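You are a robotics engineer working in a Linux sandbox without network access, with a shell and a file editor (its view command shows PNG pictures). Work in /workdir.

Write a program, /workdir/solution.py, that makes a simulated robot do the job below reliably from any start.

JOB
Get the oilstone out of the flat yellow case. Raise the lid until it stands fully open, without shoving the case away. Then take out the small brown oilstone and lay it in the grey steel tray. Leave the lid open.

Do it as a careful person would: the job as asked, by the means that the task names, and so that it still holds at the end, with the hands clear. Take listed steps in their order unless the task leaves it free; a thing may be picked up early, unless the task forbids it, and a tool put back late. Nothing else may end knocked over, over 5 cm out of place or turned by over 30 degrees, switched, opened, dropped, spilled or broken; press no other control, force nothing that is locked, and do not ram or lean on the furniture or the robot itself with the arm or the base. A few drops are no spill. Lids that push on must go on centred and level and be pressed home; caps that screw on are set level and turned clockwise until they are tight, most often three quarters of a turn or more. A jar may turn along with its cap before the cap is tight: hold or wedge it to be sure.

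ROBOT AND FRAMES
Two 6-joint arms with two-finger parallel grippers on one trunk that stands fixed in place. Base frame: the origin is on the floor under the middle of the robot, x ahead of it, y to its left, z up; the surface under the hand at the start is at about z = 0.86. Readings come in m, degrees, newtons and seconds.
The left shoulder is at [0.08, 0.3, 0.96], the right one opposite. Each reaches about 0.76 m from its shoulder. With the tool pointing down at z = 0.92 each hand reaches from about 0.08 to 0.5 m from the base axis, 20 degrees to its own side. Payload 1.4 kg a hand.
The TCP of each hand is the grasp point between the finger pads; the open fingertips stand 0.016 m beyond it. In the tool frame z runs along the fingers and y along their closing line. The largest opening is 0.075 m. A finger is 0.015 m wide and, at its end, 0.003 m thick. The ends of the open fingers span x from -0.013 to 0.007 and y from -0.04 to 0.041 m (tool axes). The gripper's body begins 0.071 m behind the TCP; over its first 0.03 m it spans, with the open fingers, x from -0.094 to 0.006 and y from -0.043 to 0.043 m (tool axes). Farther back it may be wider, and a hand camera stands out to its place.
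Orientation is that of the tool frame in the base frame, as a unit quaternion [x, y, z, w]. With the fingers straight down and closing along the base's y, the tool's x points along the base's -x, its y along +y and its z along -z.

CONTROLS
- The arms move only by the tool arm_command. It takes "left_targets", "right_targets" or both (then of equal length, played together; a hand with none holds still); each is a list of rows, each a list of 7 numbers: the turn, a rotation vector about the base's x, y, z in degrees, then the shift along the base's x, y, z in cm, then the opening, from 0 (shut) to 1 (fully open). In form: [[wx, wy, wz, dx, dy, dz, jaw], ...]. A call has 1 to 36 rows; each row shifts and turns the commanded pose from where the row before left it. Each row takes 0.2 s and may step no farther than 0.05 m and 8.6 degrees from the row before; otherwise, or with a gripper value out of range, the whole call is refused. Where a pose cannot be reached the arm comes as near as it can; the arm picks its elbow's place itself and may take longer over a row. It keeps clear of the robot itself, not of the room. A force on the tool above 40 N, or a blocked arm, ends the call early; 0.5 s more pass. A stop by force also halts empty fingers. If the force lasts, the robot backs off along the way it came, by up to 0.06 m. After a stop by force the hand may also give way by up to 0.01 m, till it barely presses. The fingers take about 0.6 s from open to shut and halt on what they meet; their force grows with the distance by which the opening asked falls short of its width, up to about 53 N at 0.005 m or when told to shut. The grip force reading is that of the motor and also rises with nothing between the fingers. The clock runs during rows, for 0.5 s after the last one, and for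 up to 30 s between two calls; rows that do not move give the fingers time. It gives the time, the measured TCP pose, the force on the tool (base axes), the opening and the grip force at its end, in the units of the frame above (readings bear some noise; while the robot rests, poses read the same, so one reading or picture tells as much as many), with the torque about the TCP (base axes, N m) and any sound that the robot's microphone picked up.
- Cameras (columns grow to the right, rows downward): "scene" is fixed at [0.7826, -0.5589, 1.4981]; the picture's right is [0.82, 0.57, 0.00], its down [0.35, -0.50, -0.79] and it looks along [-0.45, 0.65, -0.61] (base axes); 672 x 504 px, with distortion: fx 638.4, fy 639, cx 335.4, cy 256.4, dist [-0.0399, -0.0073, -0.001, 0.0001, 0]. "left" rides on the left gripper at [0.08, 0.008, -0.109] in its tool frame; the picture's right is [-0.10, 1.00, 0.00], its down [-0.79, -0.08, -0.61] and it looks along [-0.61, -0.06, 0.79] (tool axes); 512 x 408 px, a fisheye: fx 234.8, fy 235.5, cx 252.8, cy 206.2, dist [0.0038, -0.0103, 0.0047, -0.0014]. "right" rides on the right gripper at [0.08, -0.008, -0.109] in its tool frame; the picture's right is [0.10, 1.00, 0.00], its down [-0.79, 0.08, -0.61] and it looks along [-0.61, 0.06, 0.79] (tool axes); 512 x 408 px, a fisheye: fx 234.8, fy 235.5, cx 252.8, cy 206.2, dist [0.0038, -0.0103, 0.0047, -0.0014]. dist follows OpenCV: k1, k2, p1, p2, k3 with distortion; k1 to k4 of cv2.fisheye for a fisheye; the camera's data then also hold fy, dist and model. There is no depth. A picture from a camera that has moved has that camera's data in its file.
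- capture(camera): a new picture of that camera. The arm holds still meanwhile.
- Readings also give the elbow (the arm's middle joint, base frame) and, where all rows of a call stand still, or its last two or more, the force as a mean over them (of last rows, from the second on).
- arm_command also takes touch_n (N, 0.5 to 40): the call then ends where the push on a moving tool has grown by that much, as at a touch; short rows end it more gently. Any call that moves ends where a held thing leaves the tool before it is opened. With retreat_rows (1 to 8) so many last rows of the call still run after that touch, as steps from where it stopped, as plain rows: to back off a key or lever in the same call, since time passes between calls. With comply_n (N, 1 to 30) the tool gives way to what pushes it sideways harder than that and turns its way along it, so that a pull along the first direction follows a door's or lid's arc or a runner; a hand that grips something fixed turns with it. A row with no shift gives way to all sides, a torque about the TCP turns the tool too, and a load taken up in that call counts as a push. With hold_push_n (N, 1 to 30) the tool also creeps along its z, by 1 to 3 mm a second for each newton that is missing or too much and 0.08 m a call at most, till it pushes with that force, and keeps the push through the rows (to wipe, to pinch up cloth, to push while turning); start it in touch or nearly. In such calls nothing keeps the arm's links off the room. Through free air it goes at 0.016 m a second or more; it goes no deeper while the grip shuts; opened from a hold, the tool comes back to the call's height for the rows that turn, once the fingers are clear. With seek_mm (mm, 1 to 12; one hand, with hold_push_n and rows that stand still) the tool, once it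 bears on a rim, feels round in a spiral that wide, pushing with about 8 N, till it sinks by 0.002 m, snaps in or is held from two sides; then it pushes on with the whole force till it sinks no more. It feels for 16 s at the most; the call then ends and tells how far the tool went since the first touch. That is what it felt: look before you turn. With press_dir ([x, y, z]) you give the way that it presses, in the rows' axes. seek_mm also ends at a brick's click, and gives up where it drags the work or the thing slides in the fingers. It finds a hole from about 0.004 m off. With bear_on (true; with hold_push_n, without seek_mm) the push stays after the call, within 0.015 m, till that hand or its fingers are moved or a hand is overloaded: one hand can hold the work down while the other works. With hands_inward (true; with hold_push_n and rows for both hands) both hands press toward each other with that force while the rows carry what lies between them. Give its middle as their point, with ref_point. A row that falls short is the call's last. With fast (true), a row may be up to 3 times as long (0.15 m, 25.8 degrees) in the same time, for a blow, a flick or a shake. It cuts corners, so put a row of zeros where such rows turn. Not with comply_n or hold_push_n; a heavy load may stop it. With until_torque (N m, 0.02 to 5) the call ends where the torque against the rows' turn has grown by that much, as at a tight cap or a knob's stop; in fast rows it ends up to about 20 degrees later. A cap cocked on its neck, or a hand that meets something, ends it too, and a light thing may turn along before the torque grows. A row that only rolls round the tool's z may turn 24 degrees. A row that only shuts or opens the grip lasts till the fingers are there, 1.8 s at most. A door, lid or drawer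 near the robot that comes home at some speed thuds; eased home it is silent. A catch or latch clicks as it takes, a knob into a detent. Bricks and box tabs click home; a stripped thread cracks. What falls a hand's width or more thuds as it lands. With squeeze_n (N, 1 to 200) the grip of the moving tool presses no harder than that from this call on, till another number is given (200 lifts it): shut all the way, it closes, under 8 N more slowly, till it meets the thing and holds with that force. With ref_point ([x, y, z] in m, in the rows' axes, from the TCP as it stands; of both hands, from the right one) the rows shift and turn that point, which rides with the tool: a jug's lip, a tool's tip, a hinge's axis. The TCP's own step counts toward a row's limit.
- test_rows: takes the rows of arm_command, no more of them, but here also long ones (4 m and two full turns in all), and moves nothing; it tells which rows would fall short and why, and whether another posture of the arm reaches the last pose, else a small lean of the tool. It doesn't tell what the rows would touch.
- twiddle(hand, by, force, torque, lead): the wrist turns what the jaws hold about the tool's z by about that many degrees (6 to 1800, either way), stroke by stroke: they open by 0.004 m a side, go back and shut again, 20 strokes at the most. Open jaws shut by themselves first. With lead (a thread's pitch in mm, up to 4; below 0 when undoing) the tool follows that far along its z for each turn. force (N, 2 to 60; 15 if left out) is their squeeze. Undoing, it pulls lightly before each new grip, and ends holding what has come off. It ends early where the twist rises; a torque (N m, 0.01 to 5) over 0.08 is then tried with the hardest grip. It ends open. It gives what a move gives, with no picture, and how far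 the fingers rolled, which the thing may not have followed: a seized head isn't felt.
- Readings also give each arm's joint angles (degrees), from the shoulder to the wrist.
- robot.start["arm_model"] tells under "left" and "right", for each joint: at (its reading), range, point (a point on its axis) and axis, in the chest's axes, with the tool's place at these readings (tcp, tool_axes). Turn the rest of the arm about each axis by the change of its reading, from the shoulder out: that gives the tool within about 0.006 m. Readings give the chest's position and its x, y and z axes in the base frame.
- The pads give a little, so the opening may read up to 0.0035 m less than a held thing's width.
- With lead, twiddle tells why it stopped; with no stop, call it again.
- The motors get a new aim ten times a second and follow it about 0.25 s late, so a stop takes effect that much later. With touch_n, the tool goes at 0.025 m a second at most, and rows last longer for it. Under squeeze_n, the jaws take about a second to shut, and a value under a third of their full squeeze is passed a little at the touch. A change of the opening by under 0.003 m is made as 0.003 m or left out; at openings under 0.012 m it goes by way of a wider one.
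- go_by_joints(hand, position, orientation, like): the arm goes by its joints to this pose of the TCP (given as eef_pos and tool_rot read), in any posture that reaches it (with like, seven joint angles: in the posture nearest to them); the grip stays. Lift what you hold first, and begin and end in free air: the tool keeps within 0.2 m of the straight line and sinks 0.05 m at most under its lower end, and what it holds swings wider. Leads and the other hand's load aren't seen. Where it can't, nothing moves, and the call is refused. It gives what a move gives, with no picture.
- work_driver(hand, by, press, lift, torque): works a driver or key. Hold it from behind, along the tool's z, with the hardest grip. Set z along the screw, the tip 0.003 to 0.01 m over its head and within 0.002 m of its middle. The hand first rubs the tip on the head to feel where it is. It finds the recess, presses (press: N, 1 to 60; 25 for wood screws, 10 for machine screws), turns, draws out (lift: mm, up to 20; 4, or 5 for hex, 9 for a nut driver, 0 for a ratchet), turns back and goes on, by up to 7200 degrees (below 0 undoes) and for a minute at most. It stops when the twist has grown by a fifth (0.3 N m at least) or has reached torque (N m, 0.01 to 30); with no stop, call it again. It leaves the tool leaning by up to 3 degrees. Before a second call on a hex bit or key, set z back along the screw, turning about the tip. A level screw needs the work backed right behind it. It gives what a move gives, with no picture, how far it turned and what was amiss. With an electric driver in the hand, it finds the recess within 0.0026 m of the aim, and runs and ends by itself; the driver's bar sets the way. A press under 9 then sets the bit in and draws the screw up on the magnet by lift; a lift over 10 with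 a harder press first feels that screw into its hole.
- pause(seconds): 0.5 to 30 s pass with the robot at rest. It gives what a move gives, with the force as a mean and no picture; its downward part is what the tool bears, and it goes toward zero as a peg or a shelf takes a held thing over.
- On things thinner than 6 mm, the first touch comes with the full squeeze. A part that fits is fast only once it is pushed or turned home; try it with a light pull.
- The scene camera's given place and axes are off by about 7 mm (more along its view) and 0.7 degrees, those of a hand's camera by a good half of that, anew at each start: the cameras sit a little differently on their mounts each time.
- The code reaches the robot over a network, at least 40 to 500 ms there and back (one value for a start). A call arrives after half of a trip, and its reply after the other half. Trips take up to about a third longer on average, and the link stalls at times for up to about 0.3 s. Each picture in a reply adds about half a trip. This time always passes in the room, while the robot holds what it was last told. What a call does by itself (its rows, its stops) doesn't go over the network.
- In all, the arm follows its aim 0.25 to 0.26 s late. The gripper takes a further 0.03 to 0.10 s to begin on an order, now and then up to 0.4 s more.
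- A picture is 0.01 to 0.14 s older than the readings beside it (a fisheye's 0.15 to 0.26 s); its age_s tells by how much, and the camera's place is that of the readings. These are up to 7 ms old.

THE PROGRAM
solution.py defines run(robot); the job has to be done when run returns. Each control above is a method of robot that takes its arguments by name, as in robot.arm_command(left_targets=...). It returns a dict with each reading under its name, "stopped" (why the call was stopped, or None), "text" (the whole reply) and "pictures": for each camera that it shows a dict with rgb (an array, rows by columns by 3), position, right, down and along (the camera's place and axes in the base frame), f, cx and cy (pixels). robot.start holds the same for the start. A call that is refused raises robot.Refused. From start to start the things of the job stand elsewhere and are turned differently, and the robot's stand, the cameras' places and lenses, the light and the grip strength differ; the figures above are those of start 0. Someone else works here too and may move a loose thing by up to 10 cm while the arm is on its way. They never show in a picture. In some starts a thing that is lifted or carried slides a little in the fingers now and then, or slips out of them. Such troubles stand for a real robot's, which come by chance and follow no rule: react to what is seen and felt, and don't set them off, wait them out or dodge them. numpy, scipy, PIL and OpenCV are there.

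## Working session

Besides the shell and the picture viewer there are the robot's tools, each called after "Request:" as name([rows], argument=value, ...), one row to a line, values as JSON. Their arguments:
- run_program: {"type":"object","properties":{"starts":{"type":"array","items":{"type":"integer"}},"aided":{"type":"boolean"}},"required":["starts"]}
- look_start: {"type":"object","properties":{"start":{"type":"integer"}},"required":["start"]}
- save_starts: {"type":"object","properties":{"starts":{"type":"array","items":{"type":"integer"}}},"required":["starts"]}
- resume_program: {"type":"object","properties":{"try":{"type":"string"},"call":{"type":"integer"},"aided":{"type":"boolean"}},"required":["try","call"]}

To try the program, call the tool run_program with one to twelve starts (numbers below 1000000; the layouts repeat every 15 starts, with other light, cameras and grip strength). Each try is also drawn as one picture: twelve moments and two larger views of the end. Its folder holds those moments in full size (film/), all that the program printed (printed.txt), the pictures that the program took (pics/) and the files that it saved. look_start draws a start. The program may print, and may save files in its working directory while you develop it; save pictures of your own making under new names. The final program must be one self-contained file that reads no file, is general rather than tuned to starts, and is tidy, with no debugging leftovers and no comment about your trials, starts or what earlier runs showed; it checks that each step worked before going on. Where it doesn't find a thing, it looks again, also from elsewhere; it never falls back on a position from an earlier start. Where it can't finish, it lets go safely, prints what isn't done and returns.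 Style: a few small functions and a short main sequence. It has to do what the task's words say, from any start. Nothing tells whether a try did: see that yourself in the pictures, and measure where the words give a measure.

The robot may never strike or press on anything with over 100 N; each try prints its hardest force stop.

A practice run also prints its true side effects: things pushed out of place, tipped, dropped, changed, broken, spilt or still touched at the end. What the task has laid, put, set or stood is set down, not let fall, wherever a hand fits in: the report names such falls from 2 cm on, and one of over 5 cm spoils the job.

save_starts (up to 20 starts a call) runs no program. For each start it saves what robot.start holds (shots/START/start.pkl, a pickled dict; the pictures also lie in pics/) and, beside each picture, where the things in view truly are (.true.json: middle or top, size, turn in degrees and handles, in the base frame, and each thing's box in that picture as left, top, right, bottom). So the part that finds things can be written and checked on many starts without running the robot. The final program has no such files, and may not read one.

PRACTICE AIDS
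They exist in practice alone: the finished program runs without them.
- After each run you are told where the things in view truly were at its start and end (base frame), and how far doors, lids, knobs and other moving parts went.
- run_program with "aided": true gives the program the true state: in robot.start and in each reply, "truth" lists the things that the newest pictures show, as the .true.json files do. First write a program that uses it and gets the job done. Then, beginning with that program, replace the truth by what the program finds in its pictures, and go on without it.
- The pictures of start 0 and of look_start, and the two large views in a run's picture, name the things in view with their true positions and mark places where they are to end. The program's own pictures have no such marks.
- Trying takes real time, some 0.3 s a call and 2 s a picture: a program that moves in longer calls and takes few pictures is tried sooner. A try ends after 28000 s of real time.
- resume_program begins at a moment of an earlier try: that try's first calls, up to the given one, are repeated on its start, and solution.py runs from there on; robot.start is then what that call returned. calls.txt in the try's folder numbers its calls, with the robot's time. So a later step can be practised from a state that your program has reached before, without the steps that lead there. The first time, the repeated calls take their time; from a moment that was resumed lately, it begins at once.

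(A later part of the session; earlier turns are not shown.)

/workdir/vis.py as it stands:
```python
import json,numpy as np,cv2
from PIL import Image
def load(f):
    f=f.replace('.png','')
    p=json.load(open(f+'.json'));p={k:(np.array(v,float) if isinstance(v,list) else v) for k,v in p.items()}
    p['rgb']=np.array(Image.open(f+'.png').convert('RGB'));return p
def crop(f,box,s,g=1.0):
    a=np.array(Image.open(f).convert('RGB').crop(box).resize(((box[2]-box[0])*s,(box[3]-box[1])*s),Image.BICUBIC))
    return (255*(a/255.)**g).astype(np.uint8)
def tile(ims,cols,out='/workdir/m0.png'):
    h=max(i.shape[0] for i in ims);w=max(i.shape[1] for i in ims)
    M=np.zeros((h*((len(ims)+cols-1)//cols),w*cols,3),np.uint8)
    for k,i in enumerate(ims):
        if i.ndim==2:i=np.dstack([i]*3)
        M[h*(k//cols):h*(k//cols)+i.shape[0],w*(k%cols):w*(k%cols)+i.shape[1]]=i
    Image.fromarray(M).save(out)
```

Request:
run_program(starts=[2,3,4,7,9,14], aided=true)

```text
start 2: the program ran to its end; ended at 39 s after 26 calls; force stops 0; side effects: none; picture: runs/004_start2/film.png
truly, at the start (base frame, m): electrode case lid middle [0.519, -0.15, 0.904], turned to -0.0 degrees (shut 0.0, open 110.0); oilstone middle [0.52, -0.15, 0.875], turned -90.0 degrees; arbor tray top [0.498, 0.182, 0.864], turned 159.0 degrees; yellow electrode case middle [0.52, -0.15, 0.878], turned -90.0 degrees; arbor tray middle [0.498, 0.182, 0.88], turned 159.0 degrees; middle bench drawer middle [0.58, -0.2, 0.71], slid to 0.0 (shut 0.0, open 0.36); nylon blank middle [0.71, -0.38, 0.882], turned -90.0 degrees; nylon pip middle [0.71, -0.38, 0.904], slid to -0.0 (shut 0.0, open 0.005); left bench drawer middle [0.58, 0.28, 0.71], slid to 0.0 (shut 0.0, open 0.36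); aluminium blank middle [0.695, -0.46, 0.882], turned -90.0 degrees; aluminium pip middle [0.695, -0.46, 0.904], slid to -0.0 (shut 0.0, open 0.005); brass blank middle [0.69, -0.55, 0.882], turned -90.0 degrees; knurled nut middle [0.75, -0.15, 0.898], turned -90.0 degrees; fixture plate middle [0.75, -0.11, 0.882], turned -90.0 degrees; bright burr middle [0.71, 0.341, 0.866], slid to -0.0 (shut 0.0, open 0.003); steel flat middle [0.71, 0.42, 0.866], turned -90.0 degrees
truly, at the end (base frame, m): electrode case lid middle [0.519, -0.15, 0.904], turned to -0.0 degrees (shut 0.0, open 110.0); oilstone middle [0.52, -0.15, 0.875], turned -90.0 degrees; arbor tray top [0.498, 0.182, 0.864], turned 159.0 degrees; arbor tray middle [0.498, 0.182, 0.88], turned 159.0 degrees; left bench drawer middle [0.58, 0.28, 0.71], slid to 0.0 (shut 0.0, open 0.36); front bush middle [0.73, 0.05, 0.886], slid to 0.0 (shut 0.0, open 0.016); bright burr middle [0.71, 0.341, 0.866], slid to -0.0 (shut 0.0, open 0.003); steel link middle [0.73, 0.034, 0.871], turned -90.0 degrees; yellow electrode case middle [0.52, -0.15, 0.878], turned -90.0 degrees; steel flat middle [0.71, 0.42, 0.866], turned -90.0 degrees; rear bush middle [0.82, 0.05, 0.886], slid to 0.0 (shut 0.0, open 0.016); knurled nut middle [0.75, -0.07, 0.898], turned -90.0 degrees; press ram middle [0.82, 0.2, 1.102], slid to 0.0 (shut 0.0, open 0.06); steel link middle [0.82, 0.034, 0.871], turned -90.0 degrees; steel flat middle [0.77, 0.42, 0.866], turned -90.0 degrees; fixture plate middle [0.75, -0.11, 0.882], turned -90.0 degrees
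truly, parts that move: electrode case lid turns from 0 (shut) to 110 (open) degrees: -0 at the start, -0 to -0 on the way, -0 at the end; middle bench drawer slides from 0 (shut) to 360 (open) mm: 0 at the start, 0 to 0 on the way, 0 at the end; nylon pip slides from 0 (shut) to 5 (open) mm: -0 at the start, -0 to -0 on the way, -0 at the end; left bench drawer slides from 0 (shut) to 360 (open) mm: 0 at the start, 0 to 0 on the way, 0 at the end; aluminium pip slides from 0 (shut) to 5 (open) mm: -0 at the start, -0 to -0 on the way, -0 at the end; bright burr slides from 0 (shut) to 3 (open) mm: -0 at the start, -0 to -0 on the way, -0 at the end; front bush slides from 0 (shut) to 16 (open) mm: 0 at the start, 0 to 0 on the way, 0 at the end; press ram slides from 0 (shut) to 60 (open) mm: 0 at the start, 0 to 0 on the way, 0 at the end
ht cmd [ 0.45 -0.15  1.02] err [ 0.5 -0.3 -1.5] [ 0.3  0.1 -0.1] F [-1.5, -2.4, -0.5] 0.075 None {} lid -0.0 [[0.52, -0.15, 0.878], -90.0, 0]
right cmd [ 0.45 -0.15  1.02] err [1.3 0.4 1. ] [ 0.3 -0.1  0.2] F [-1.3, -3.3, -0.8] 0.075 None {} lid -0.0 [[0.52, -0.15, 0.878], -90.0, 0]
right cmd [ 0.42  -0.15   0.935] err [1.7 1.1 2.6] [ 0.1 -0.2  0.3] F [1.4, -1.2, 3.7] 0.075 None {} lid -0.0 [[0.52, -0.15, 0.878], -90.0, 0]
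right cmd [ 0.45 -0.15  1.02] err [-1.7  1.5 -6.6] [-0.2  0.3 -0.2] F [-0.7, 0.2, -3.0] 0.075 None {} lid -0.0 [[0.52, -0.15, 0.878], -90.0, 0]
right cmd [ 0.32 -0.3   1.08] err [ 0.   0.7 -1.1] [-0.4 -0.1  0.1] F [-2.0, 0.6, -2.8] 0.075 None {} lid -0.0 [[0.52, -0.15, 0.878], -90.0, 0]
left cmd [0.478 0.182 0.99 ] err [-2.6  0.6  0. ] [0.3 0.6 0.2] F [-7.8, 5.0, -3.1] 0.075 None {} lid -0.0 [[0.52, -0.15, 0.878], -90.0, 0]
left cmd [0.488 0.182 0.94 ] err [-0.6 -1.1  3.6] [-0.1 -0.4  0.1] F [-3.4, 0.7, -0.1] 0.0252 None {} lid -0.0 [[0.52, -0.15, 0.878], -90.0, 0]

start 3: the program ran to its end; ended at 33 s after 26 calls; force stops 0; side effects: none; picture: runs/004_start3/film.png
truly, at the start (base frame, m): electrode case lid middle [0.469, -0.2, 0.904], turned to -0.0 degrees (shut 0.0, open 110.0); oilstone middle [0.47, -0.2, 0.875], turned -90.0 degrees; arbor tray top [0.536, 0.03, 0.864], turned 111.0 degrees; yellow electrode case middle [0.47, -0.2, 0.878], turned -90.0 degrees; left bench drawer middle [0.53, 0.23, 0.71], slid to 0.0 (shut 0.0, open 0.36); steel flat middle [0.66, 0.37, 0.866], turned -90.0 degrees; middle bench drawer middle [0.53, -0.25, 0.71], slid to 0.0 (shut 0.0, open 0.36); arbor tray middle [0.536, 0.03, 0.88], turned 111.0 degrees; dull burr middle [0.72, 0.291, 0.866], slid to 0.0 (shut 0.0, open 0.003); steel flat middle [0.72, 0.37, 0.866], turned -90.0 degrees; nylon blank middle [0.66, -0.43, 0.882], turned -90.0 degrees; nylon pip middle [0.66, -0.43, 0.904], slid to -0.0 (shut 0.0, open 0.005); aluminium blank middle [0.645, -0.51, 0.882], turned -90.0 degrees; aluminium pip middle [0.645, -0.51, 0.904], slid to -0.0 (shut 0.0, open 0.005); knurled nut middle [0.7, -0.2, 0.898], turned -90.0 degrees;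 front bush middle [0.68, 0.0, 0.886], slid to 0.0 (shut 0.0, open 0.016)
truly, at the end (base frame, m): electrode case lid middle [0.469, -0.2, 0.904], turned to -0.0 degrees (shut 0.0, open 110.0); oilstone middle [0.47, -0.2, 0.875], turned -90.0 degrees; arbor tray top [0.536, 0.03, 0.864], turned 111.0 degrees; arbor tray middle [0.536, 0.03, 0.88], turned 111.0 degrees; front bush middle [0.68, 0.0, 0.886], slid to 0.0 (shut 0.0, open 0.016); steel link middle [0.68, -0.016, 0.871], turned -90.0 degrees; knurled nut middle [0.7, -0.12, 0.898], turned -90.0 degrees; yellow electrode case middle [0.47, -0.2, 0.878], turned -90.0 degrees; rear bush middle [0.77, 0.0, 0.886], slid to 0.0 (shut 0.0, open 0.016); steel link middle [0.77, -0.016, 0.871], turned -90.0 degrees; fixture plate middle [0.7, -0.16, 0.882], turned -90.0 degrees; knurled nut middle [0.7, -0.2, 0.898], turned -90.0 degrees; bright burr middle [0.66, 0.291, 0.866], slid to -0.0 (shut 0.0, open 0.003); left bench drawer middle [0.53, 0.23, 0.71], slid to 0.0 (shut 0.0, open 0.36); press ram middle [0.77, 0.15, 1.102], slid to 0.0 (shut 0.0, open 0.06); dull burr middle [0.72, 0.291, 0.866], slid to 0.0 (shut 0.0, open 0.003)
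truly, parts that move: electrode case lid turns from 0 (shut) to 110 (open) degrees: -0 at the start, -0 to -0 on the way, -0 at the end; left bench drawer slides from 0 (shut) to 360 (open) mm: 0 at the start, 0 to 0 on the way, 0 at the end; middle bench drawer slides from 0 (shut) to 360 (open) mm: 0 at the start, 0 to 0 on the way, 0 at the end; dull burr slides from 0 (shut) to 3 (open) mm: 0 at the start, 0 to 0 on the way, 0 at the end; nylon pip slides from 0 (shut) to 5 (open) mm: -0 at the start, -0 to -0 on the way, -0 at the end; aluminium pip slides from 0 (shut) to 5 (open) mm: -0 at the start, -0 to -0 on the way, -0 at the end; front bush slides from 0 (shut) to 16 (open) mm: 0 at the start, 0 to 0 on the way, 0 at the end; press ram slides from 0 (shut) to 60 (open) mm: 0 at the start, 0 to 0 on the way, 0 at the end
0]
right cmd [ 0.4  -0.2   1.02] err [-0.7 -0.4 -3.1] [ 0.3  0.2 -0.1] F [-1.5, -2.5, -1.6] 0.075 None {} lid -0.0 [[0.47, -0.2, 0.878], -90.0, 0]
right cmd [ 0.4  -0.2   1.02] err [ 1.3  0.2 -0.6] [ 0.3  0.2 -0. ] F [3.5, 2.5, 2.1] 0.075 None {} lid -0.0 [[0.47, -0.2, 0.878], -90.0, 0]
right cmd [ 0.37  -0.2    0.935] err [1.5 0.7 2.1] [ 0.  -0.2  0.4] F [2.7, 0.8, 1.6] 0.075 None {} lid -0.0 [[0.47, -0.2, 0.878], -90.0, 0]
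right cmd [ 0.4  -0.2   1.02] err [-1.   0.4 -6. ] [-0.2  0.2 -0.1] F [-0.1, 1.3, -2.5] 0.075 None {} lid -0.0 [[0.47, -0.2, 0.878], -90.0, 0]
right cmd [ 0.32 -0.3   1.08] err [-0.5  0.4 -1.1] [-0.6 -0.2  0.6] F [-2.5, 1.0, -3.4] 0.075 None {} lid -0.0 [[0.47, -0.2, 0.878], -90.0, 0]
left cmd [0.516 0.03  0.99 ] err [-1.   2.   3.3] [-0.6 -0.6  0.1] F [-9.8, 6.2, -4.5] 0.075 None {} lid -0.0 [[0.47, -0.2, 0.878], -90.0, 0]
left cmd [0.526 0.03  0.94 ] err [-3.1  0.1  2.4] [-0.3 -0.3  0.4] F [-6.0, 4.4, -1.6] 0.025 None {} lid -0.0 [[0.47, -0.2, 0.878], -90.0, 0]

start 4: the program ran to its end; ended at 35 s after 26 calls; force stops 0; side effects: none; picture: runs/004_start4/film.png
truly, at the start (base frame, m): electrode case lid middle [0.519, -0.15, 0.904], turned to -0.0 degrees (shut 0.0, open 110.0); oilstone middle [0.52, -0.15, 0.875], turned -90.0 degrees; arbor tray top [0.481, 0.214, 0.864], turned -18.0 degrees; yellow electrode case middle [0.52, -0.15, 0.878], turned -90.0 degrees; arbor tray middle [0.481, 0.214, 0.88], turned -18.0 degrees; middle bench drawer middle [0.58, -0.2, 0.71], slid to 0.0 (shut 0.0, open 0.36); nylon blank middle [0.71, -0.38, 0.882], turned -90.0 degrees; nylon pip middle [0.71, -0.38, 0.904], slid to -0.0 (shut 0.0, open 0.005); left bench drawer middle [0.58, 0.28, 0.71], slid to 0.0 (shut 0.0, open 0.36); aluminium blank middle [0.695, -0.46, 0.882], turned -90.0 degrees; aluminium pip middle [0.695, -0.46, 0.904], slid to -0.0 (shut 0.0, open 0.005); knurled nut middle [0.75, -0.15, 0.898], turned -90.0 degrees; brass blank middle [0.69, -0.55, 0.882], turned -90.0 degrees; brass pip middle [0.69, -0.55, 0.904], slid to 0.0 (shut 0.0, open 0.005); fixture plate middle [0.75, -0.11, 0.882], turned -90.0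 degrees; bright burr middle [0.71, 0.341, 0.866], slid to -0.0 (shut 0.0, open 0.003)
truly, at the end (base frame, m): electrode case lid middle [0.519, -0.15, 0.904], turned to -0.0 degrees (shut 0.0, open 110.0); oilstone middle [0.52, -0.15, 0.875], turned -90.0 degrees; arbor tray top [0.481, 0.214, 0.864], turned -18.0 degrees; arbor tray middle [0.481, 0.214, 0.88], turned -18.0 degrees; left bench drawer middle [0.58, 0.28, 0.71], slid to 0.0 (shut 0.0, open 0.36); bright burr middle [0.71, 0.341, 0.866], slid to -0.0 (shut 0.0, open 0.003); front bush middle [0.73, 0.05, 0.886], slid to 0.0 (shut 0.0, open 0.016); yellow electrode case middle [0.52, -0.15, 0.878], turned -90.0 degrees; steel flat middle [0.71, 0.42, 0.866], turned -90.0 degrees; steel link middle [0.73, 0.034, 0.871], turned -90.0 degrees; dull burr middle [0.77, 0.341, 0.866], slid to 0.0 (shut 0.0, open 0.003); steel flat middle [0.77, 0.42, 0.866], turned -90.0 degrees; press ram middle [0.82, 0.2, 1.102], slid to 0.0 (shut 0.0, open 0.06); rear bush middle [0.82, 0.05, 0.886], slid to 0.0 (shut 0.0, open 0.016); steel link middle [0.82, 0.034, 0.871], turned -90.0 degrees; knurled nut middle [0.75, -0.07, 0.898], turned -90.0 degrees
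truly, parts that move: electrode case lid turns from 0 (shut) to 110 (open) degrees: -0 at the start, -0 to -0 on the way, -0 at the end; middle bench drawer slides from 0 (shut) to 360 (open) mm: 0 at the start, 0 to 0 on the way, 0 at the end; nylon pip slides from 0 (shut) to 5 (open) mm: -0 at the start, -0 to -0 on the way, -0 at the end; left bench drawer slides from 0 (shut) to 360 (open) mm: 0 at the start, 0 to 0 on the way, 0 at the end; aluminium pip slides from 0 (shut) to 5 (open) mm: -0 at the start, -0 to -0 on the way, -0 at the end; brass pip slides from 0 (shut) to 5 (open) mm: 0 at the start, 0 to 0 on the way, 0 at the end; bright burr slides from 0 (shut) to 3 (open) mm: -0 at the start, -0 to -0 on the way, -0 at the end; front bush slides from 0 (shut) to 16 (open) mm: 0 at the start, 0 to 0 on the way, 0 at the end
[ 0.45 -0.15  1.02] err [-1.1 -1.8 -0.3] [ 0.5 -0.1 -0.1] F [-3.8, -2.7, -1.8] 0.0749 None {} lid -0.0 [[0.52, -0.15, 0.878], -90.0, 0]
right cmd [ 0.45 -0.15  1.02] err [ 0.5 -0.3  2.3] [ 0.8  0.  -0.2] F [0.3, -0.5, 2.3] 0.0749 None {} lid -0.0 [[0.52, -0.15, 0.878], -90.0, 0]
right cmd [ 0.42  -0.15   0.935] err [0.9 1.2 3.4] [ 0.4 -0.1  0. ] F [0.6, 0.0, 3.5] 0.0749 None {} lid -0.0 [[0.52, -0.15, 0.878], -90.0, 0]
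right cmd [ 0.45 -0.15  1.02] err [-1.8  1.1 -6.5] [-0.3  0.5 -0.2] F [-0.6, 0.9, -3.6] 0.0749 None {} lid -0.0 [[0.52, -0.15, 0.878], -90.0, 0]
right cmd [ 0.32 -0.3   1.08] err [ 0.5  0.5 -1.5] [-0.3 -0.2  0.2] F [0.3, 2.0, -0.1] 0.0749 None {} lid -0.0 [[0.52, -0.15, 0.878], -90.0, 0]
left cmd [0.461 0.214 0.99 ] err [-4.4  1.6 -1.5] [-0.1  0.6 -0.2] F [-6.3, 3.2, -3.4] 0.0749 None {} lid -0.0 [[0.52, -0.15, 0.878], -90.0, 0]
left cmd [0.471 0.214 0.94 ] err [-2.3  0.6  3. ] [-0.1 -0.2 -0.1] F [-1.4, 0.2, 1.4] 0.0245 None {} lid -0.0 [[0.52, -0.15, 0.878], -90.0, 0]

start 7: the program ran to its end; ended at 34 s after 26 calls; force stops 0; side effects: none; picture: runs/004_start7/film.png
truly, at the start (base frame, m): electrode case lid middle [0.569, -0.2, 0.904], turned to -0.0 degrees (shut 0.0, open 110.0); oilstone middle [0.57, -0.2, 0.875], turned -90.0 degrees; arbor tray top [0.63, 0.16, 0.864], turned -144.0 degrees; yellow electrode case middle [0.57, -0.2, 0.878], turned -90.0 degrees; arbor tray middle [0.63, 0.16, 0.88], turned -144.0 degrees; middle bench drawer middle [0.63, -0.25, 0.71], slid to 0.0 (shut 0.0, open 0.36); left bench drawer middle [0.63, 0.23, 0.71], slid to 0.0 (shut 0.0, open 0.36); bright burr middle [0.76, 0.291, 0.866], slid to -0.0 (shut 0.0, open 0.003); steel flat middle [0.76, 0.37, 0.866], turned -90.0 degrees; nylon blank middle [0.76, -0.43, 0.882], turned -90.0 degrees; aluminium blank middle [0.745, -0.51, 0.882], turned -90.0 degrees; knurled nut middle [0.8, -0.2, 0.898], turned -90.0 degrees; fixture plate middle [0.8, -0.16, 0.882], turned -90.0 degrees; steel flat middle [0.82, 0.37, 0.866], turned -90.0 degrees; knurled nut middle [0.8, -0.12, 0.898], turned -90.0 degrees
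truly, at the end (base frame, m): electrode case lid middle [0.569, -0.2, 0.904], turned to -0.0 degrees (shut 0.0, open 110.0); oilstone middle [0.57, -0.2, 0.875], turned -90.0 degrees; arbor tray top [0.63, 0.16, 0.864], turned -144.0 degrees; arbor tray middle [0.63, 0.16, 0.88], turned -144.0 degrees; bright burr middle [0.76, 0.291, 0.866], slid to -0.0 (shut 0.0, open 0.003); front bush middle [0.78, 0.0, 0.886], slid to 0.0 (shut 0.0, open 0.016); steel link middle [0.78, -0.016, 0.871], turned -90.0 degrees; left bench drawer middle [0.63, 0.23, 0.71], slid to 0.0 (shut 0.0, open 0.36); dull burr middle [0.82, 0.291, 0.866], slid to 0.0 (shut 0.0, open 0.003); steel flat middle [0.76, 0.37, 0.866], turned -90.0 degrees; press ram middle [0.87, 0.15, 1.102], slid to 0.0 (shut 0.0, open 0.06); steel flat middle [0.82, 0.37, 0.866], turned -90.0 degrees; steel link middle [0.87, -0.016, 0.871], turned -90.0 degrees; knurled nut middle [0.8, -0.12, 0.898], turned -90.0 degrees; yellow electrode case middle [0.57, -0.2, 0.878], turned -90.0 degrees; fixture plate middle [0.8, -0.16, 0.882], turned -90.0 degrees
truly, parts that move: electrode case lid turns from 0 (shut) to 110 (open) degrees: -0 at the start, -0 to -0 on the way, -0 at the end; middle bench drawer slides from 0 (shut) to 360 (open) mm: 0 at the start, 0 to 0 on the way, 0 at the end; left bench drawer slides from 0 (shut) to 360 (open) mm: 0 at the start, 0 to 0 on the way, 0 at the end; bright burr slides from 0 (shut) to 3 (open) mm: -0 at the start, -0 to -0 on the way, -0 at the end; front bush slides from 0 (shut) to 16 (open) mm: 0 at the start, 0 to 0 on the way, 0 at the end; rear bush slides from 0 (shut) to 16 (open) mm: 0 at the start, 0 to 0 on the way, 0 at the end; nylon pip slides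 from 0 (shut) to 5 (open) mm: -0 at the start, -0 to -0 on the way, -0 at the end; press ram slides from 0 (shut) to 60 (open) mm: 0 at the start, 0 to 0 on the way, 0 at the end
[ 0.5  -0.2   1.02] err [ 0.4 -0.6  0.9] [0.2 0.1 0. ] F [-1.6, -0.5, 0.6] 0.0749 None {} lid -0.0 [[0.57, -0.2, 0.878], -90.0, 0]
right cmd [ 0.47  -0.2    0.935] err [ 1.4 -0.3  4.1] [-0.2 -0.3  0.4] F [1.9, 1.2, 2.6] 0.0749 None {} lid -0.0 [[0.57, -0.2, 0.878], -90.0, 0]
right cmd [ 0.5  -0.2   1.02] err [-1.5  0.3 -8.5] [-0.5  0.7 -0.2] F [0.7, 1.3, -3.7] 0.0749 None {} lid -0.0 [[0.57, -0.2, 0.878], -90.0, 0]
right cmd [ 0.32 -0.3   1.08] err [ 3.1 -0.4 -4.2] [-0.6  0.4  0.6] F [0.5, 1.4, -1.6] 0.0749 None {} lid -0.0 [[0.57, -0.2, 0.878], -90.0, 0]
left cmd [0.61 0.16 0.99] err [ 1.4  2.1 11.1] [-0.2 -1.3 -0.2] F [-6.6, 2.1, -1.3] 0.0749 None {} lid -0.0 [[0.57, -0.2, 0.878], -90.0, 0]
left cmd [0.62 0.16 0.94] err [-2.8  2.8  9.8] [-0.4 -1.   0.2] F [-1.3, 0.1, -0.6] 0.0242 None {'left hand out of reach, approached as far as the arm can': "row 2 (row 2: the arm can't take that pose from this posture; short by 0.008 m and 1.0 degrees)"} lid -0.0 [[0.57, -0.2, 0.878], -90.0, 0]

start 9: the program ran to its end; ended at 34 s after 26 calls; force stops 0; side effects: none; picture: runs/004_start9/film.png
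truly, at the start (base frame, m): electrode case lid middle [0.469, -0.25, 0.904], turned to -0.0 degrees (shut 0.0, open 110.0); oilstone middle [0.47, -0.25, 0.875], turned -90.0 degrees; arbor tray top [0.53, 0.076, 0.864], turned 122.0 degrees; yellow electrode case middle [0.47, -0.25, 0.878], turned -90.0 degrees; left bench drawer middle [0.53, 0.18, 0.71], slid to 0.0 (shut 0.0, open 0.36); arbor tray middle [0.53, 0.076, 0.88], turned 122.0 degrees; steel flat middle [0.66, 0.32, 0.866], turned -90.0 degrees; bright burr middle [0.66, 0.241, 0.866], slid to -0.0 (shut 0.0, open 0.003); middle bench drawer middle [0.53, -0.3, 0.71], slid to 0.0 (shut 0.0, open 0.36); steel flat middle [0.72, 0.32, 0.866], turned -90.0 degrees; knurled nut middle [0.7, -0.25, 0.898], turned -90.0 degrees; nylon blank middle [0.66, -0.48, 0.882], turned -90.0 degrees; fixture plate middle [0.7, -0.21, 0.882], turned -90.0 degrees; knurled nut middle [0.7, -0.17, 0.898], turned -90.0 degrees; aluminium blank middle [0.645, -0.56, 0.882], turned -90.0 degrees; aluminium pip middle [0.645, -0.56, 0.904], slid to -0.0 (shut 0.0, open 0.005)
truly, at the end (base frame, m): electrode case lid middle [0.469, -0.25, 0.904], turned to -0.0 degrees (shut 0.0, open 110.0); oilstone middle [0.47, -0.25, 0.875], turned -90.0 degrees; arbor tray top [0.53, 0.076, 0.864], turned 122.0 degrees; arbor tray middle [0.53, 0.076, 0.88], turned 122.0 degrees; front bush middle [0.68, -0.05, 0.886], slid to 0.0 (shut 0.0, open 0.016); steel link middle [0.68, -0.066, 0.871], turned -90.0 degrees; bright burr middle [0.66, 0.241, 0.866], slid to -0.0 (shut 0.0, open 0.003); left bench drawer middle [0.53, 0.18, 0.71], slid to 0.0 (shut 0.0, open 0.36); yellow electrode case middle [0.47, -0.25, 0.878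], turned -90.0 degrees; dull burr middle [0.72, 0.241, 0.866], slid to 0.0 (shut 0.0, open 0.003); rear bush middle [0.77, -0.05, 0.886], slid to 0.0 (shut 0.0, open 0.016); steel flat middle [0.66, 0.32, 0.866], turned -90.0 degrees; steel link middle [0.77, -0.066, 0.871], turned -90.0 degrees; press ram middle [0.77, 0.1, 1.102], slid to 0.0 (shut 0.0, open 0.06); knurled nut middle [0.7, -0.17, 0.898], turned -90.0 degrees; steel flat middle [0.72, 0.32, 0.866], turned -90.0 degrees
truly, parts that move: electrode case lid turns from 0 (shut) to 110 (open) degrees: -0 at the start, -0 to -0 on the way, -0 at the end; left bench drawer slides from 0 (shut) to 360 (open) mm: 0 at the start, 0 to 0 on the way, 0 at the end; bright burr slides from 0 (shut) to 3 (open) mm: -0 at the start, -0 to -0 on the way, -0 at the end; middle bench drawer slides from 0 (shut) to 360 (open) mm: 0 at the start, 0 to 0 on the way, 0 at the end; aluminium pip slides from 0 (shut) to 5 (open) mm: -0 at the start, -0 to -0 on the way, -0 at the end; press ram slides from 0 (shut) to 60 (open) mm: 0 at the start, 0 to 0 on the way, 0 at the end; front bush slides from 0 (shut) to 16 (open) mm: 0 at the start, 0 to 0 on the way, 0 at the end; nylon pip slides from 0 (shut) to 5 (open) mm: -0 at the start, -0 to -0 on the way, -0 at the end
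ht cmd [ 0.4  -0.25  1.02] err [-1.8 -1.2 -3. ] [ 0.5  0.1 -0.1] F [-1.6, -1.1, -3.7] 0.075 None {} lid -0.0 [[0.47, -0.25, 0.878], -90.0, 0]
right cmd [ 0.4  -0.25  1.02] err [ 0.6  0.2 -0.3] [0.4 0.3 0. ] F [3.2, 1.1, 3.0] 0.075 None {} lid -0.0 [[0.47, -0.25, 0.878], -90.0, 0]
right cmd [ 0.37  -0.25   0.935] err [ 3.9 -0.3  1.5] [ 0.1 -0.3  0.3] F [-0.1, -1.9, 3.6] 0.075 None {} lid -0.0 [[0.47, -0.25, 0.878], -90.0, 0]
right cmd [ 0.4  -0.25  1.02] err [ 0.4 -0.9 -4.8] [-0.1  0.3 -0.1] F [-1.3, 0.5, -3.3] 0.075 None {} lid -0.0 [[0.47, -0.25, 0.878], -90.0, 0]
right cmd [ 0.32 -0.3   1.08] err [-0.9  0.4 -1.7] [-0.6 -0.3  0.5] F [-0.7, 1.8, -1.1] 0.075 None {} lid -0.0 [[0.47, -0.25, 0.878], -90.0, 0]
left cmd [0.51  0.076 0.99 ] err [1.  1.4 2.5] [-0.2 -0.1 -0. ] F [-8.1, 4.2, -3.9] 0.075 None {} lid -0.0 [[0.47, -0.25, 0.878], -90.0, 0]
left cmd [0.52  0.076 0.94 ] err [ 0.2 -1.1  4.9] [-0.2 -0.4  0.1] F [-1.8, 0.0, 1.5] 0.0244 None {} lid -0.0 [[0.47, -0.25, 0.878], -90.0, 0]

start 14: the program ran to its end; ended at 34 s after 26 calls; force stops 0; side effects: none; picture: runs/004_start14/film.png
truly, at the start (base frame, m): electrode case lid middle [0.519, -0.25, 0.904], turned to -0.0 degrees (shut 0.0, open 110.0); oilstone middle [0.52, -0.25, 0.875], turned -90.0 degrees; arbor tray top [0.523, 0.118, 0.864], turned -8.0 degrees; arbor tray middle [0.523, 0.118, 0.88], turned -8.0 degrees; left bench drawer middle [0.58, 0.18, 0.71], slid to 0.0 (shut 0.0, open 0.36); steel flat middle [0.71, 0.32, 0.866], turned -90.0 degrees; steel flat middle [0.77, 0.32, 0.866], turned -90.0 degrees; right bench drawer middle [0.58, -0.78, 0.71], slid to 0.0 (shut 0.0, open 0.36); yellow electrode case middle [0.52, -0.25, 0.878], turned -90.0 degrees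; brass blank middle [0.69, -0.65, 0.882], turned -90.0 degrees; aluminium blank middle [0.695, -0.56, 0.882], turned -90.0 degrees
truly, at the end (base frame, m): electrode case lid middle [0.519, -0.25, 0.904], turned to -0.0 degrees (shut 0.0, open 110.0); oilstone middle [0.52, -0.25, 0.875], turned -90.0 degrees; arbor tray top [0.523, 0.118, 0.864], turned -8.0 degrees; arbor tray middle [0.523, 0.118, 0.88], turned -8.0 degrees; bright burr middle [0.71, 0.241, 0.866], slid to -0.0 (shut 0.0, open 0.003); left bench drawer middle [0.58, 0.18, 0.71], slid to 0.0 (shut 0.0, open 0.36); front bush middle [0.73, -0.05, 0.886], slid to 0.0 (shut 0.0, open 0.016); steel flat middle [0.71, 0.32, 0.866], turned -90.0 degrees; yellow electrode case middle [0.52, -0.25, 0.878], turned -90.0 degrees; steel link middle [0.73, -0.066, 0.871], turned -90.0 degrees; steel flat middle [0.77, 0.32, 0.866], turned -90.0 degrees; press ram middle [0.82, 0.1, 1.102], slid to 0.0 (shut 0.0, open 0.06); rear bush middle [0.82, -0.05, 0.886], slid to 0.0 (shut 0.0, open 0.016); steel link middle [0.82, -0.066, 0.871], turned -90.0 degrees; knurled nut middle [0.75, -0.17, 0.898], turned -90.0 degrees; fixture plate middle [0.75, -0.21, 0.882], turned -90.0 degrees
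truly, parts that move: electrode case lid turns from 0 (shut) to 110 (open) degrees: -0 at the start, -0 to -0 on the way, -0 at the end; left bench drawer slides from 0 (shut) to 360 (open) mm: 0 at the start, 0 to 0 on the way, 0 at the end; right bench drawer slides from 0 (shut) to 360 (open) mm: 0 at the start, 0 to 0 on the way, 0 at the end; middle bench drawer slides from 0 (shut) to 360 (open) mm: 0 at the start, 0 to 0 on the way, 0 at the end; front bush slides from 0 (shut) to 16 (open) mm: 0 at the start, 0 to 0 on the way, 0 at the end; rear bush slides from 0 (shut) to 16 (open) mm: 0 at the start, 0 to 0 on the way, 0 at the end; nylon pip slides from 0 (shut) to 5 (open) mm: -0 at the start, -0 to -0 on the way, -0 at the end; press ram slides from 0 (shut) to 60 (open) mm: 0 at the start, 0 to 0 on the way, 0 at the end
ht cmd [ 0.45 -0.25  1.02] err [-0.1 -0.1 -0.5] [ 0.2 -0.  -0.3] F [-1.4, -1.8, -0.1] 0.075 None {} lid -0.0 [[0.52, -0.25, 0.878], -90.0, 0]
right cmd [ 0.45 -0.25  1.02] err [ 2.2  0.9 -0.1] [0.3 0.  0.1] F [3.3, 0.6, 2.0] 0.075 None {} lid -0.0 [[0.52, -0.25, 0.878], -90.0, 0]
right cmd [ 0.42  -0.25   0.935] err [2.9 0.1 3.3] [-0.1 -0.3  0.3] F [0.8, -0.6, 1.6] 0.075 None {} lid -0.0 [[0.52, -0.25, 0.878], -90.0, 0]
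right cmd [ 0.45 -0.25  1.02] err [ 0.9  1.2 -5.3] [-0.4  0.2 -0.2] F [-1.3, 1.5, -3.2] 0.075 None {} lid -0.0 [[0.52, -0.25, 0.878], -90.0, 0]
right cmd [ 0.32 -0.3   1.08] err [ 0.6  1.3 -2.9] [-0.6 -0.3  0.6] F [-1.2, 0.5, -2.9] 0.075 None {} lid -0.0 [[0.52, -0.25, 0.878], -90.0, 0]
left cmd [0.503 0.118 0.99 ] err [-1.1  0.5  0. ] [-0.2 -0.  -0.1] F [-8.0, 4.0, -3.6] 0.075 None {} lid -0.0 [[0.52, -0.25, 0.878], -90.0, 0]
left cmd [0.513 0.118 0.94 ] err [-0.4 -1.6  2.6] [-0.1 -0.2 -0. ] F [-4.9, 1.3, -0.1] 0.0249 None {} lid -0.0 [[0.52, -0.25, 0.878], -90.0, 0]
```

```bash
cd /workdir; python3 -c "
from vis import *
import pickle
ims=[]
for s in (2,3,7):
    L=pickle.load(open(f'runs/004_start{s}/log.pkl','rb'))
    for i in (1,2,4,5,7,8):
        p=list(L[i]['pictures'].values())[0]
        ims.append(cv2.resize(p['rgb'],None,fx=.65,fy=.65,interpolation=cv2.INTER_AREA))
tile(ims,6)
for s in range(20):
    d=pickle.load(open(f'shots/{s}/start.pkl','rb'))
    from scipy.spatial.transform import Rotation as Rot
    R=Rot.from_quat(d['right_tool_rot']).as_matrix();p=d['pictures']['right']
    print(s,np.round((p['position']-d['right_eef_pos'])@R,3),np.round(p['along']@R,2),np.round(p['right']@R,2),p['f'],p['model'],p['rgb'].shape,d['pictures']['scene']['f'],d['pictures']['scene'].get('model'),d['left_eef_pos'])
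"
```

```text
0 [ 0.08  -0.008 -0.109] [-0.61  0.06  0.79] [0.1 1.  0. ] 234.8 fisheye (408, 512, 3) 638.4 radial [0.3987, 0.2992, 0.8866]
1 [ 0.08  -0.009 -0.109] [-0.61  0.06  0.79] [ 0.1  1.  -0. ] 234.8 fisheye (408, 512, 3) 587.9 radial [0.3984, 0.2996, 0.8866]
2 [ 0.08  -0.009 -0.109] [-0.61  0.06  0.79] [0.1 1.  0. ] 234.8 fisheye (408, 512, 3) 611.4 radial [0.3051, 0.3003, 0.8858]
3 [ 0.08  -0.008 -0.109] [-0.61  0.06  0.79] [ 0.1  1.  -0. ] 234.8 fisheye (408, 512, 3) 651.6 radial [0.3988, 0.3008, 0.8853]
4 [ 0.08  -0.008 -0.109] [-0.61  0.06  0.79] [0.1 1.  0. ] 234.8 fisheye (408, 512, 3) 550.3 radial [0.3073, 0.3007, 0.8861]
5 [ 0.08  -0.009 -0.109] [-0.61  0.06  0.79] [ 0.1  1.  -0. ] 234.8 fisheye (408, 512, 3) 651.6 radial [0.3995, 0.2997, 0.8859]
6 [ 0.08  -0.008 -0.109] [-0.61  0.06  0.79] [0.1 1.  0. ] 234.8 fisheye (408, 512, 3) 632.8 radial [0.3937, 0.2992, 0.8882]
7 [ 0.08  -0.009 -0.109] [-0.61  0.06  0.79] [ 0.1  1.  -0. ] 234.8 fisheye (408, 512, 3) 651.6 radial [0.3935, 0.2976, 0.8902]
8 [ 0.08  -0.008 -0.109] [-0.61  0.06  0.79] [0.1 1.  0. ] 234.8 fisheye (408, 512, 3) 651.6 radial [0.3968, 0.2978, 0.8861]
9 [ 0.08  -0.008 -0.109] [-0.61  0.06  0.79] [ 0.1  1.  -0. ] 234.8 fisheye (408, 512, 3) 651.6 radial [0.3981, 0.3031, 0.8857]
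10 [ 0.08  -0.008 -0.109] [-0.61  0.06  0.79] [0.1 1.  0. ] 234.8 fisheye (408, 512, 3) 633.0 radial [0.3972, 0.2986, 0.8851]
11 [ 0.08  -0.009 -0.109] [-0.61  0.06  0.79] [ 0.1  1.  -0. ] 234.8 fisheye (408, 512, 3) 617.0 radial [0.3977, 0.2986, 0.8855]
12 [ 0.08  -0.009 -0.109] [-0.61  0.06  0.79] [0.1 1.  0. ] 234.8 fisheye (408, 512, 3) 651.6 radial [0.3968, 0.3007, 0.8855]
13 [ 0.08  -0.009 -0.109] [-0.61  0.06  0.79] [ 0.1  1.  -0. ] 234.8 fisheye (408, 512, 3) 651.6 radial [0.3968, 0.3009, 0.8857]
14 [ 0.08  -0.008 -0.109] [-0.61  0.06  0.79] [0.1 1.  0. ] 234.8 fisheye (408, 512, 3) 536.3 radial [0.3989, 0.3017, 0.8861]
15 [ 0.08  -0.008 -0.109] [-0.61  0.06  0.79] [ 0.1  1.  -0. ] 234.8 fisheye (408, 512, 3) 651.6 radial [0.3986, 0.3006, 0.8858]
16 [ 0.08  -0.008 -0.109] [-0.61  0.06  0.79] [ 0.1  1.  -0. ] 234.8 fisheye (408, 512, 3) 617.5 radial [0.3988, 0.2981, 0.8847]
17 [ 0.08  -0.008 -0.109] [-0.61  0.06  0.79] [ 0.1  1.  -0. ] 234.8 fisheye (408, 512, 3) 620.6 radial [0.3051, 0.3014, 0.885]
18 [ 0.08  -0.008 -0.109] [-0.61  0.06  0.79] [ 0.1  1.  -0. ] 234.8 fisheye (408, 512, 3) 645.0 radial [0.3989, 0.2995, 0.8851]
19 [ 0.08  -0.008 -0.109] [-0.61  0.06  0.79] [0.1 1.  0. ] 234.8 fisheye (408, 512, 3) 651.6 radial [0.3075, 0.3009, 0.8862]
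```

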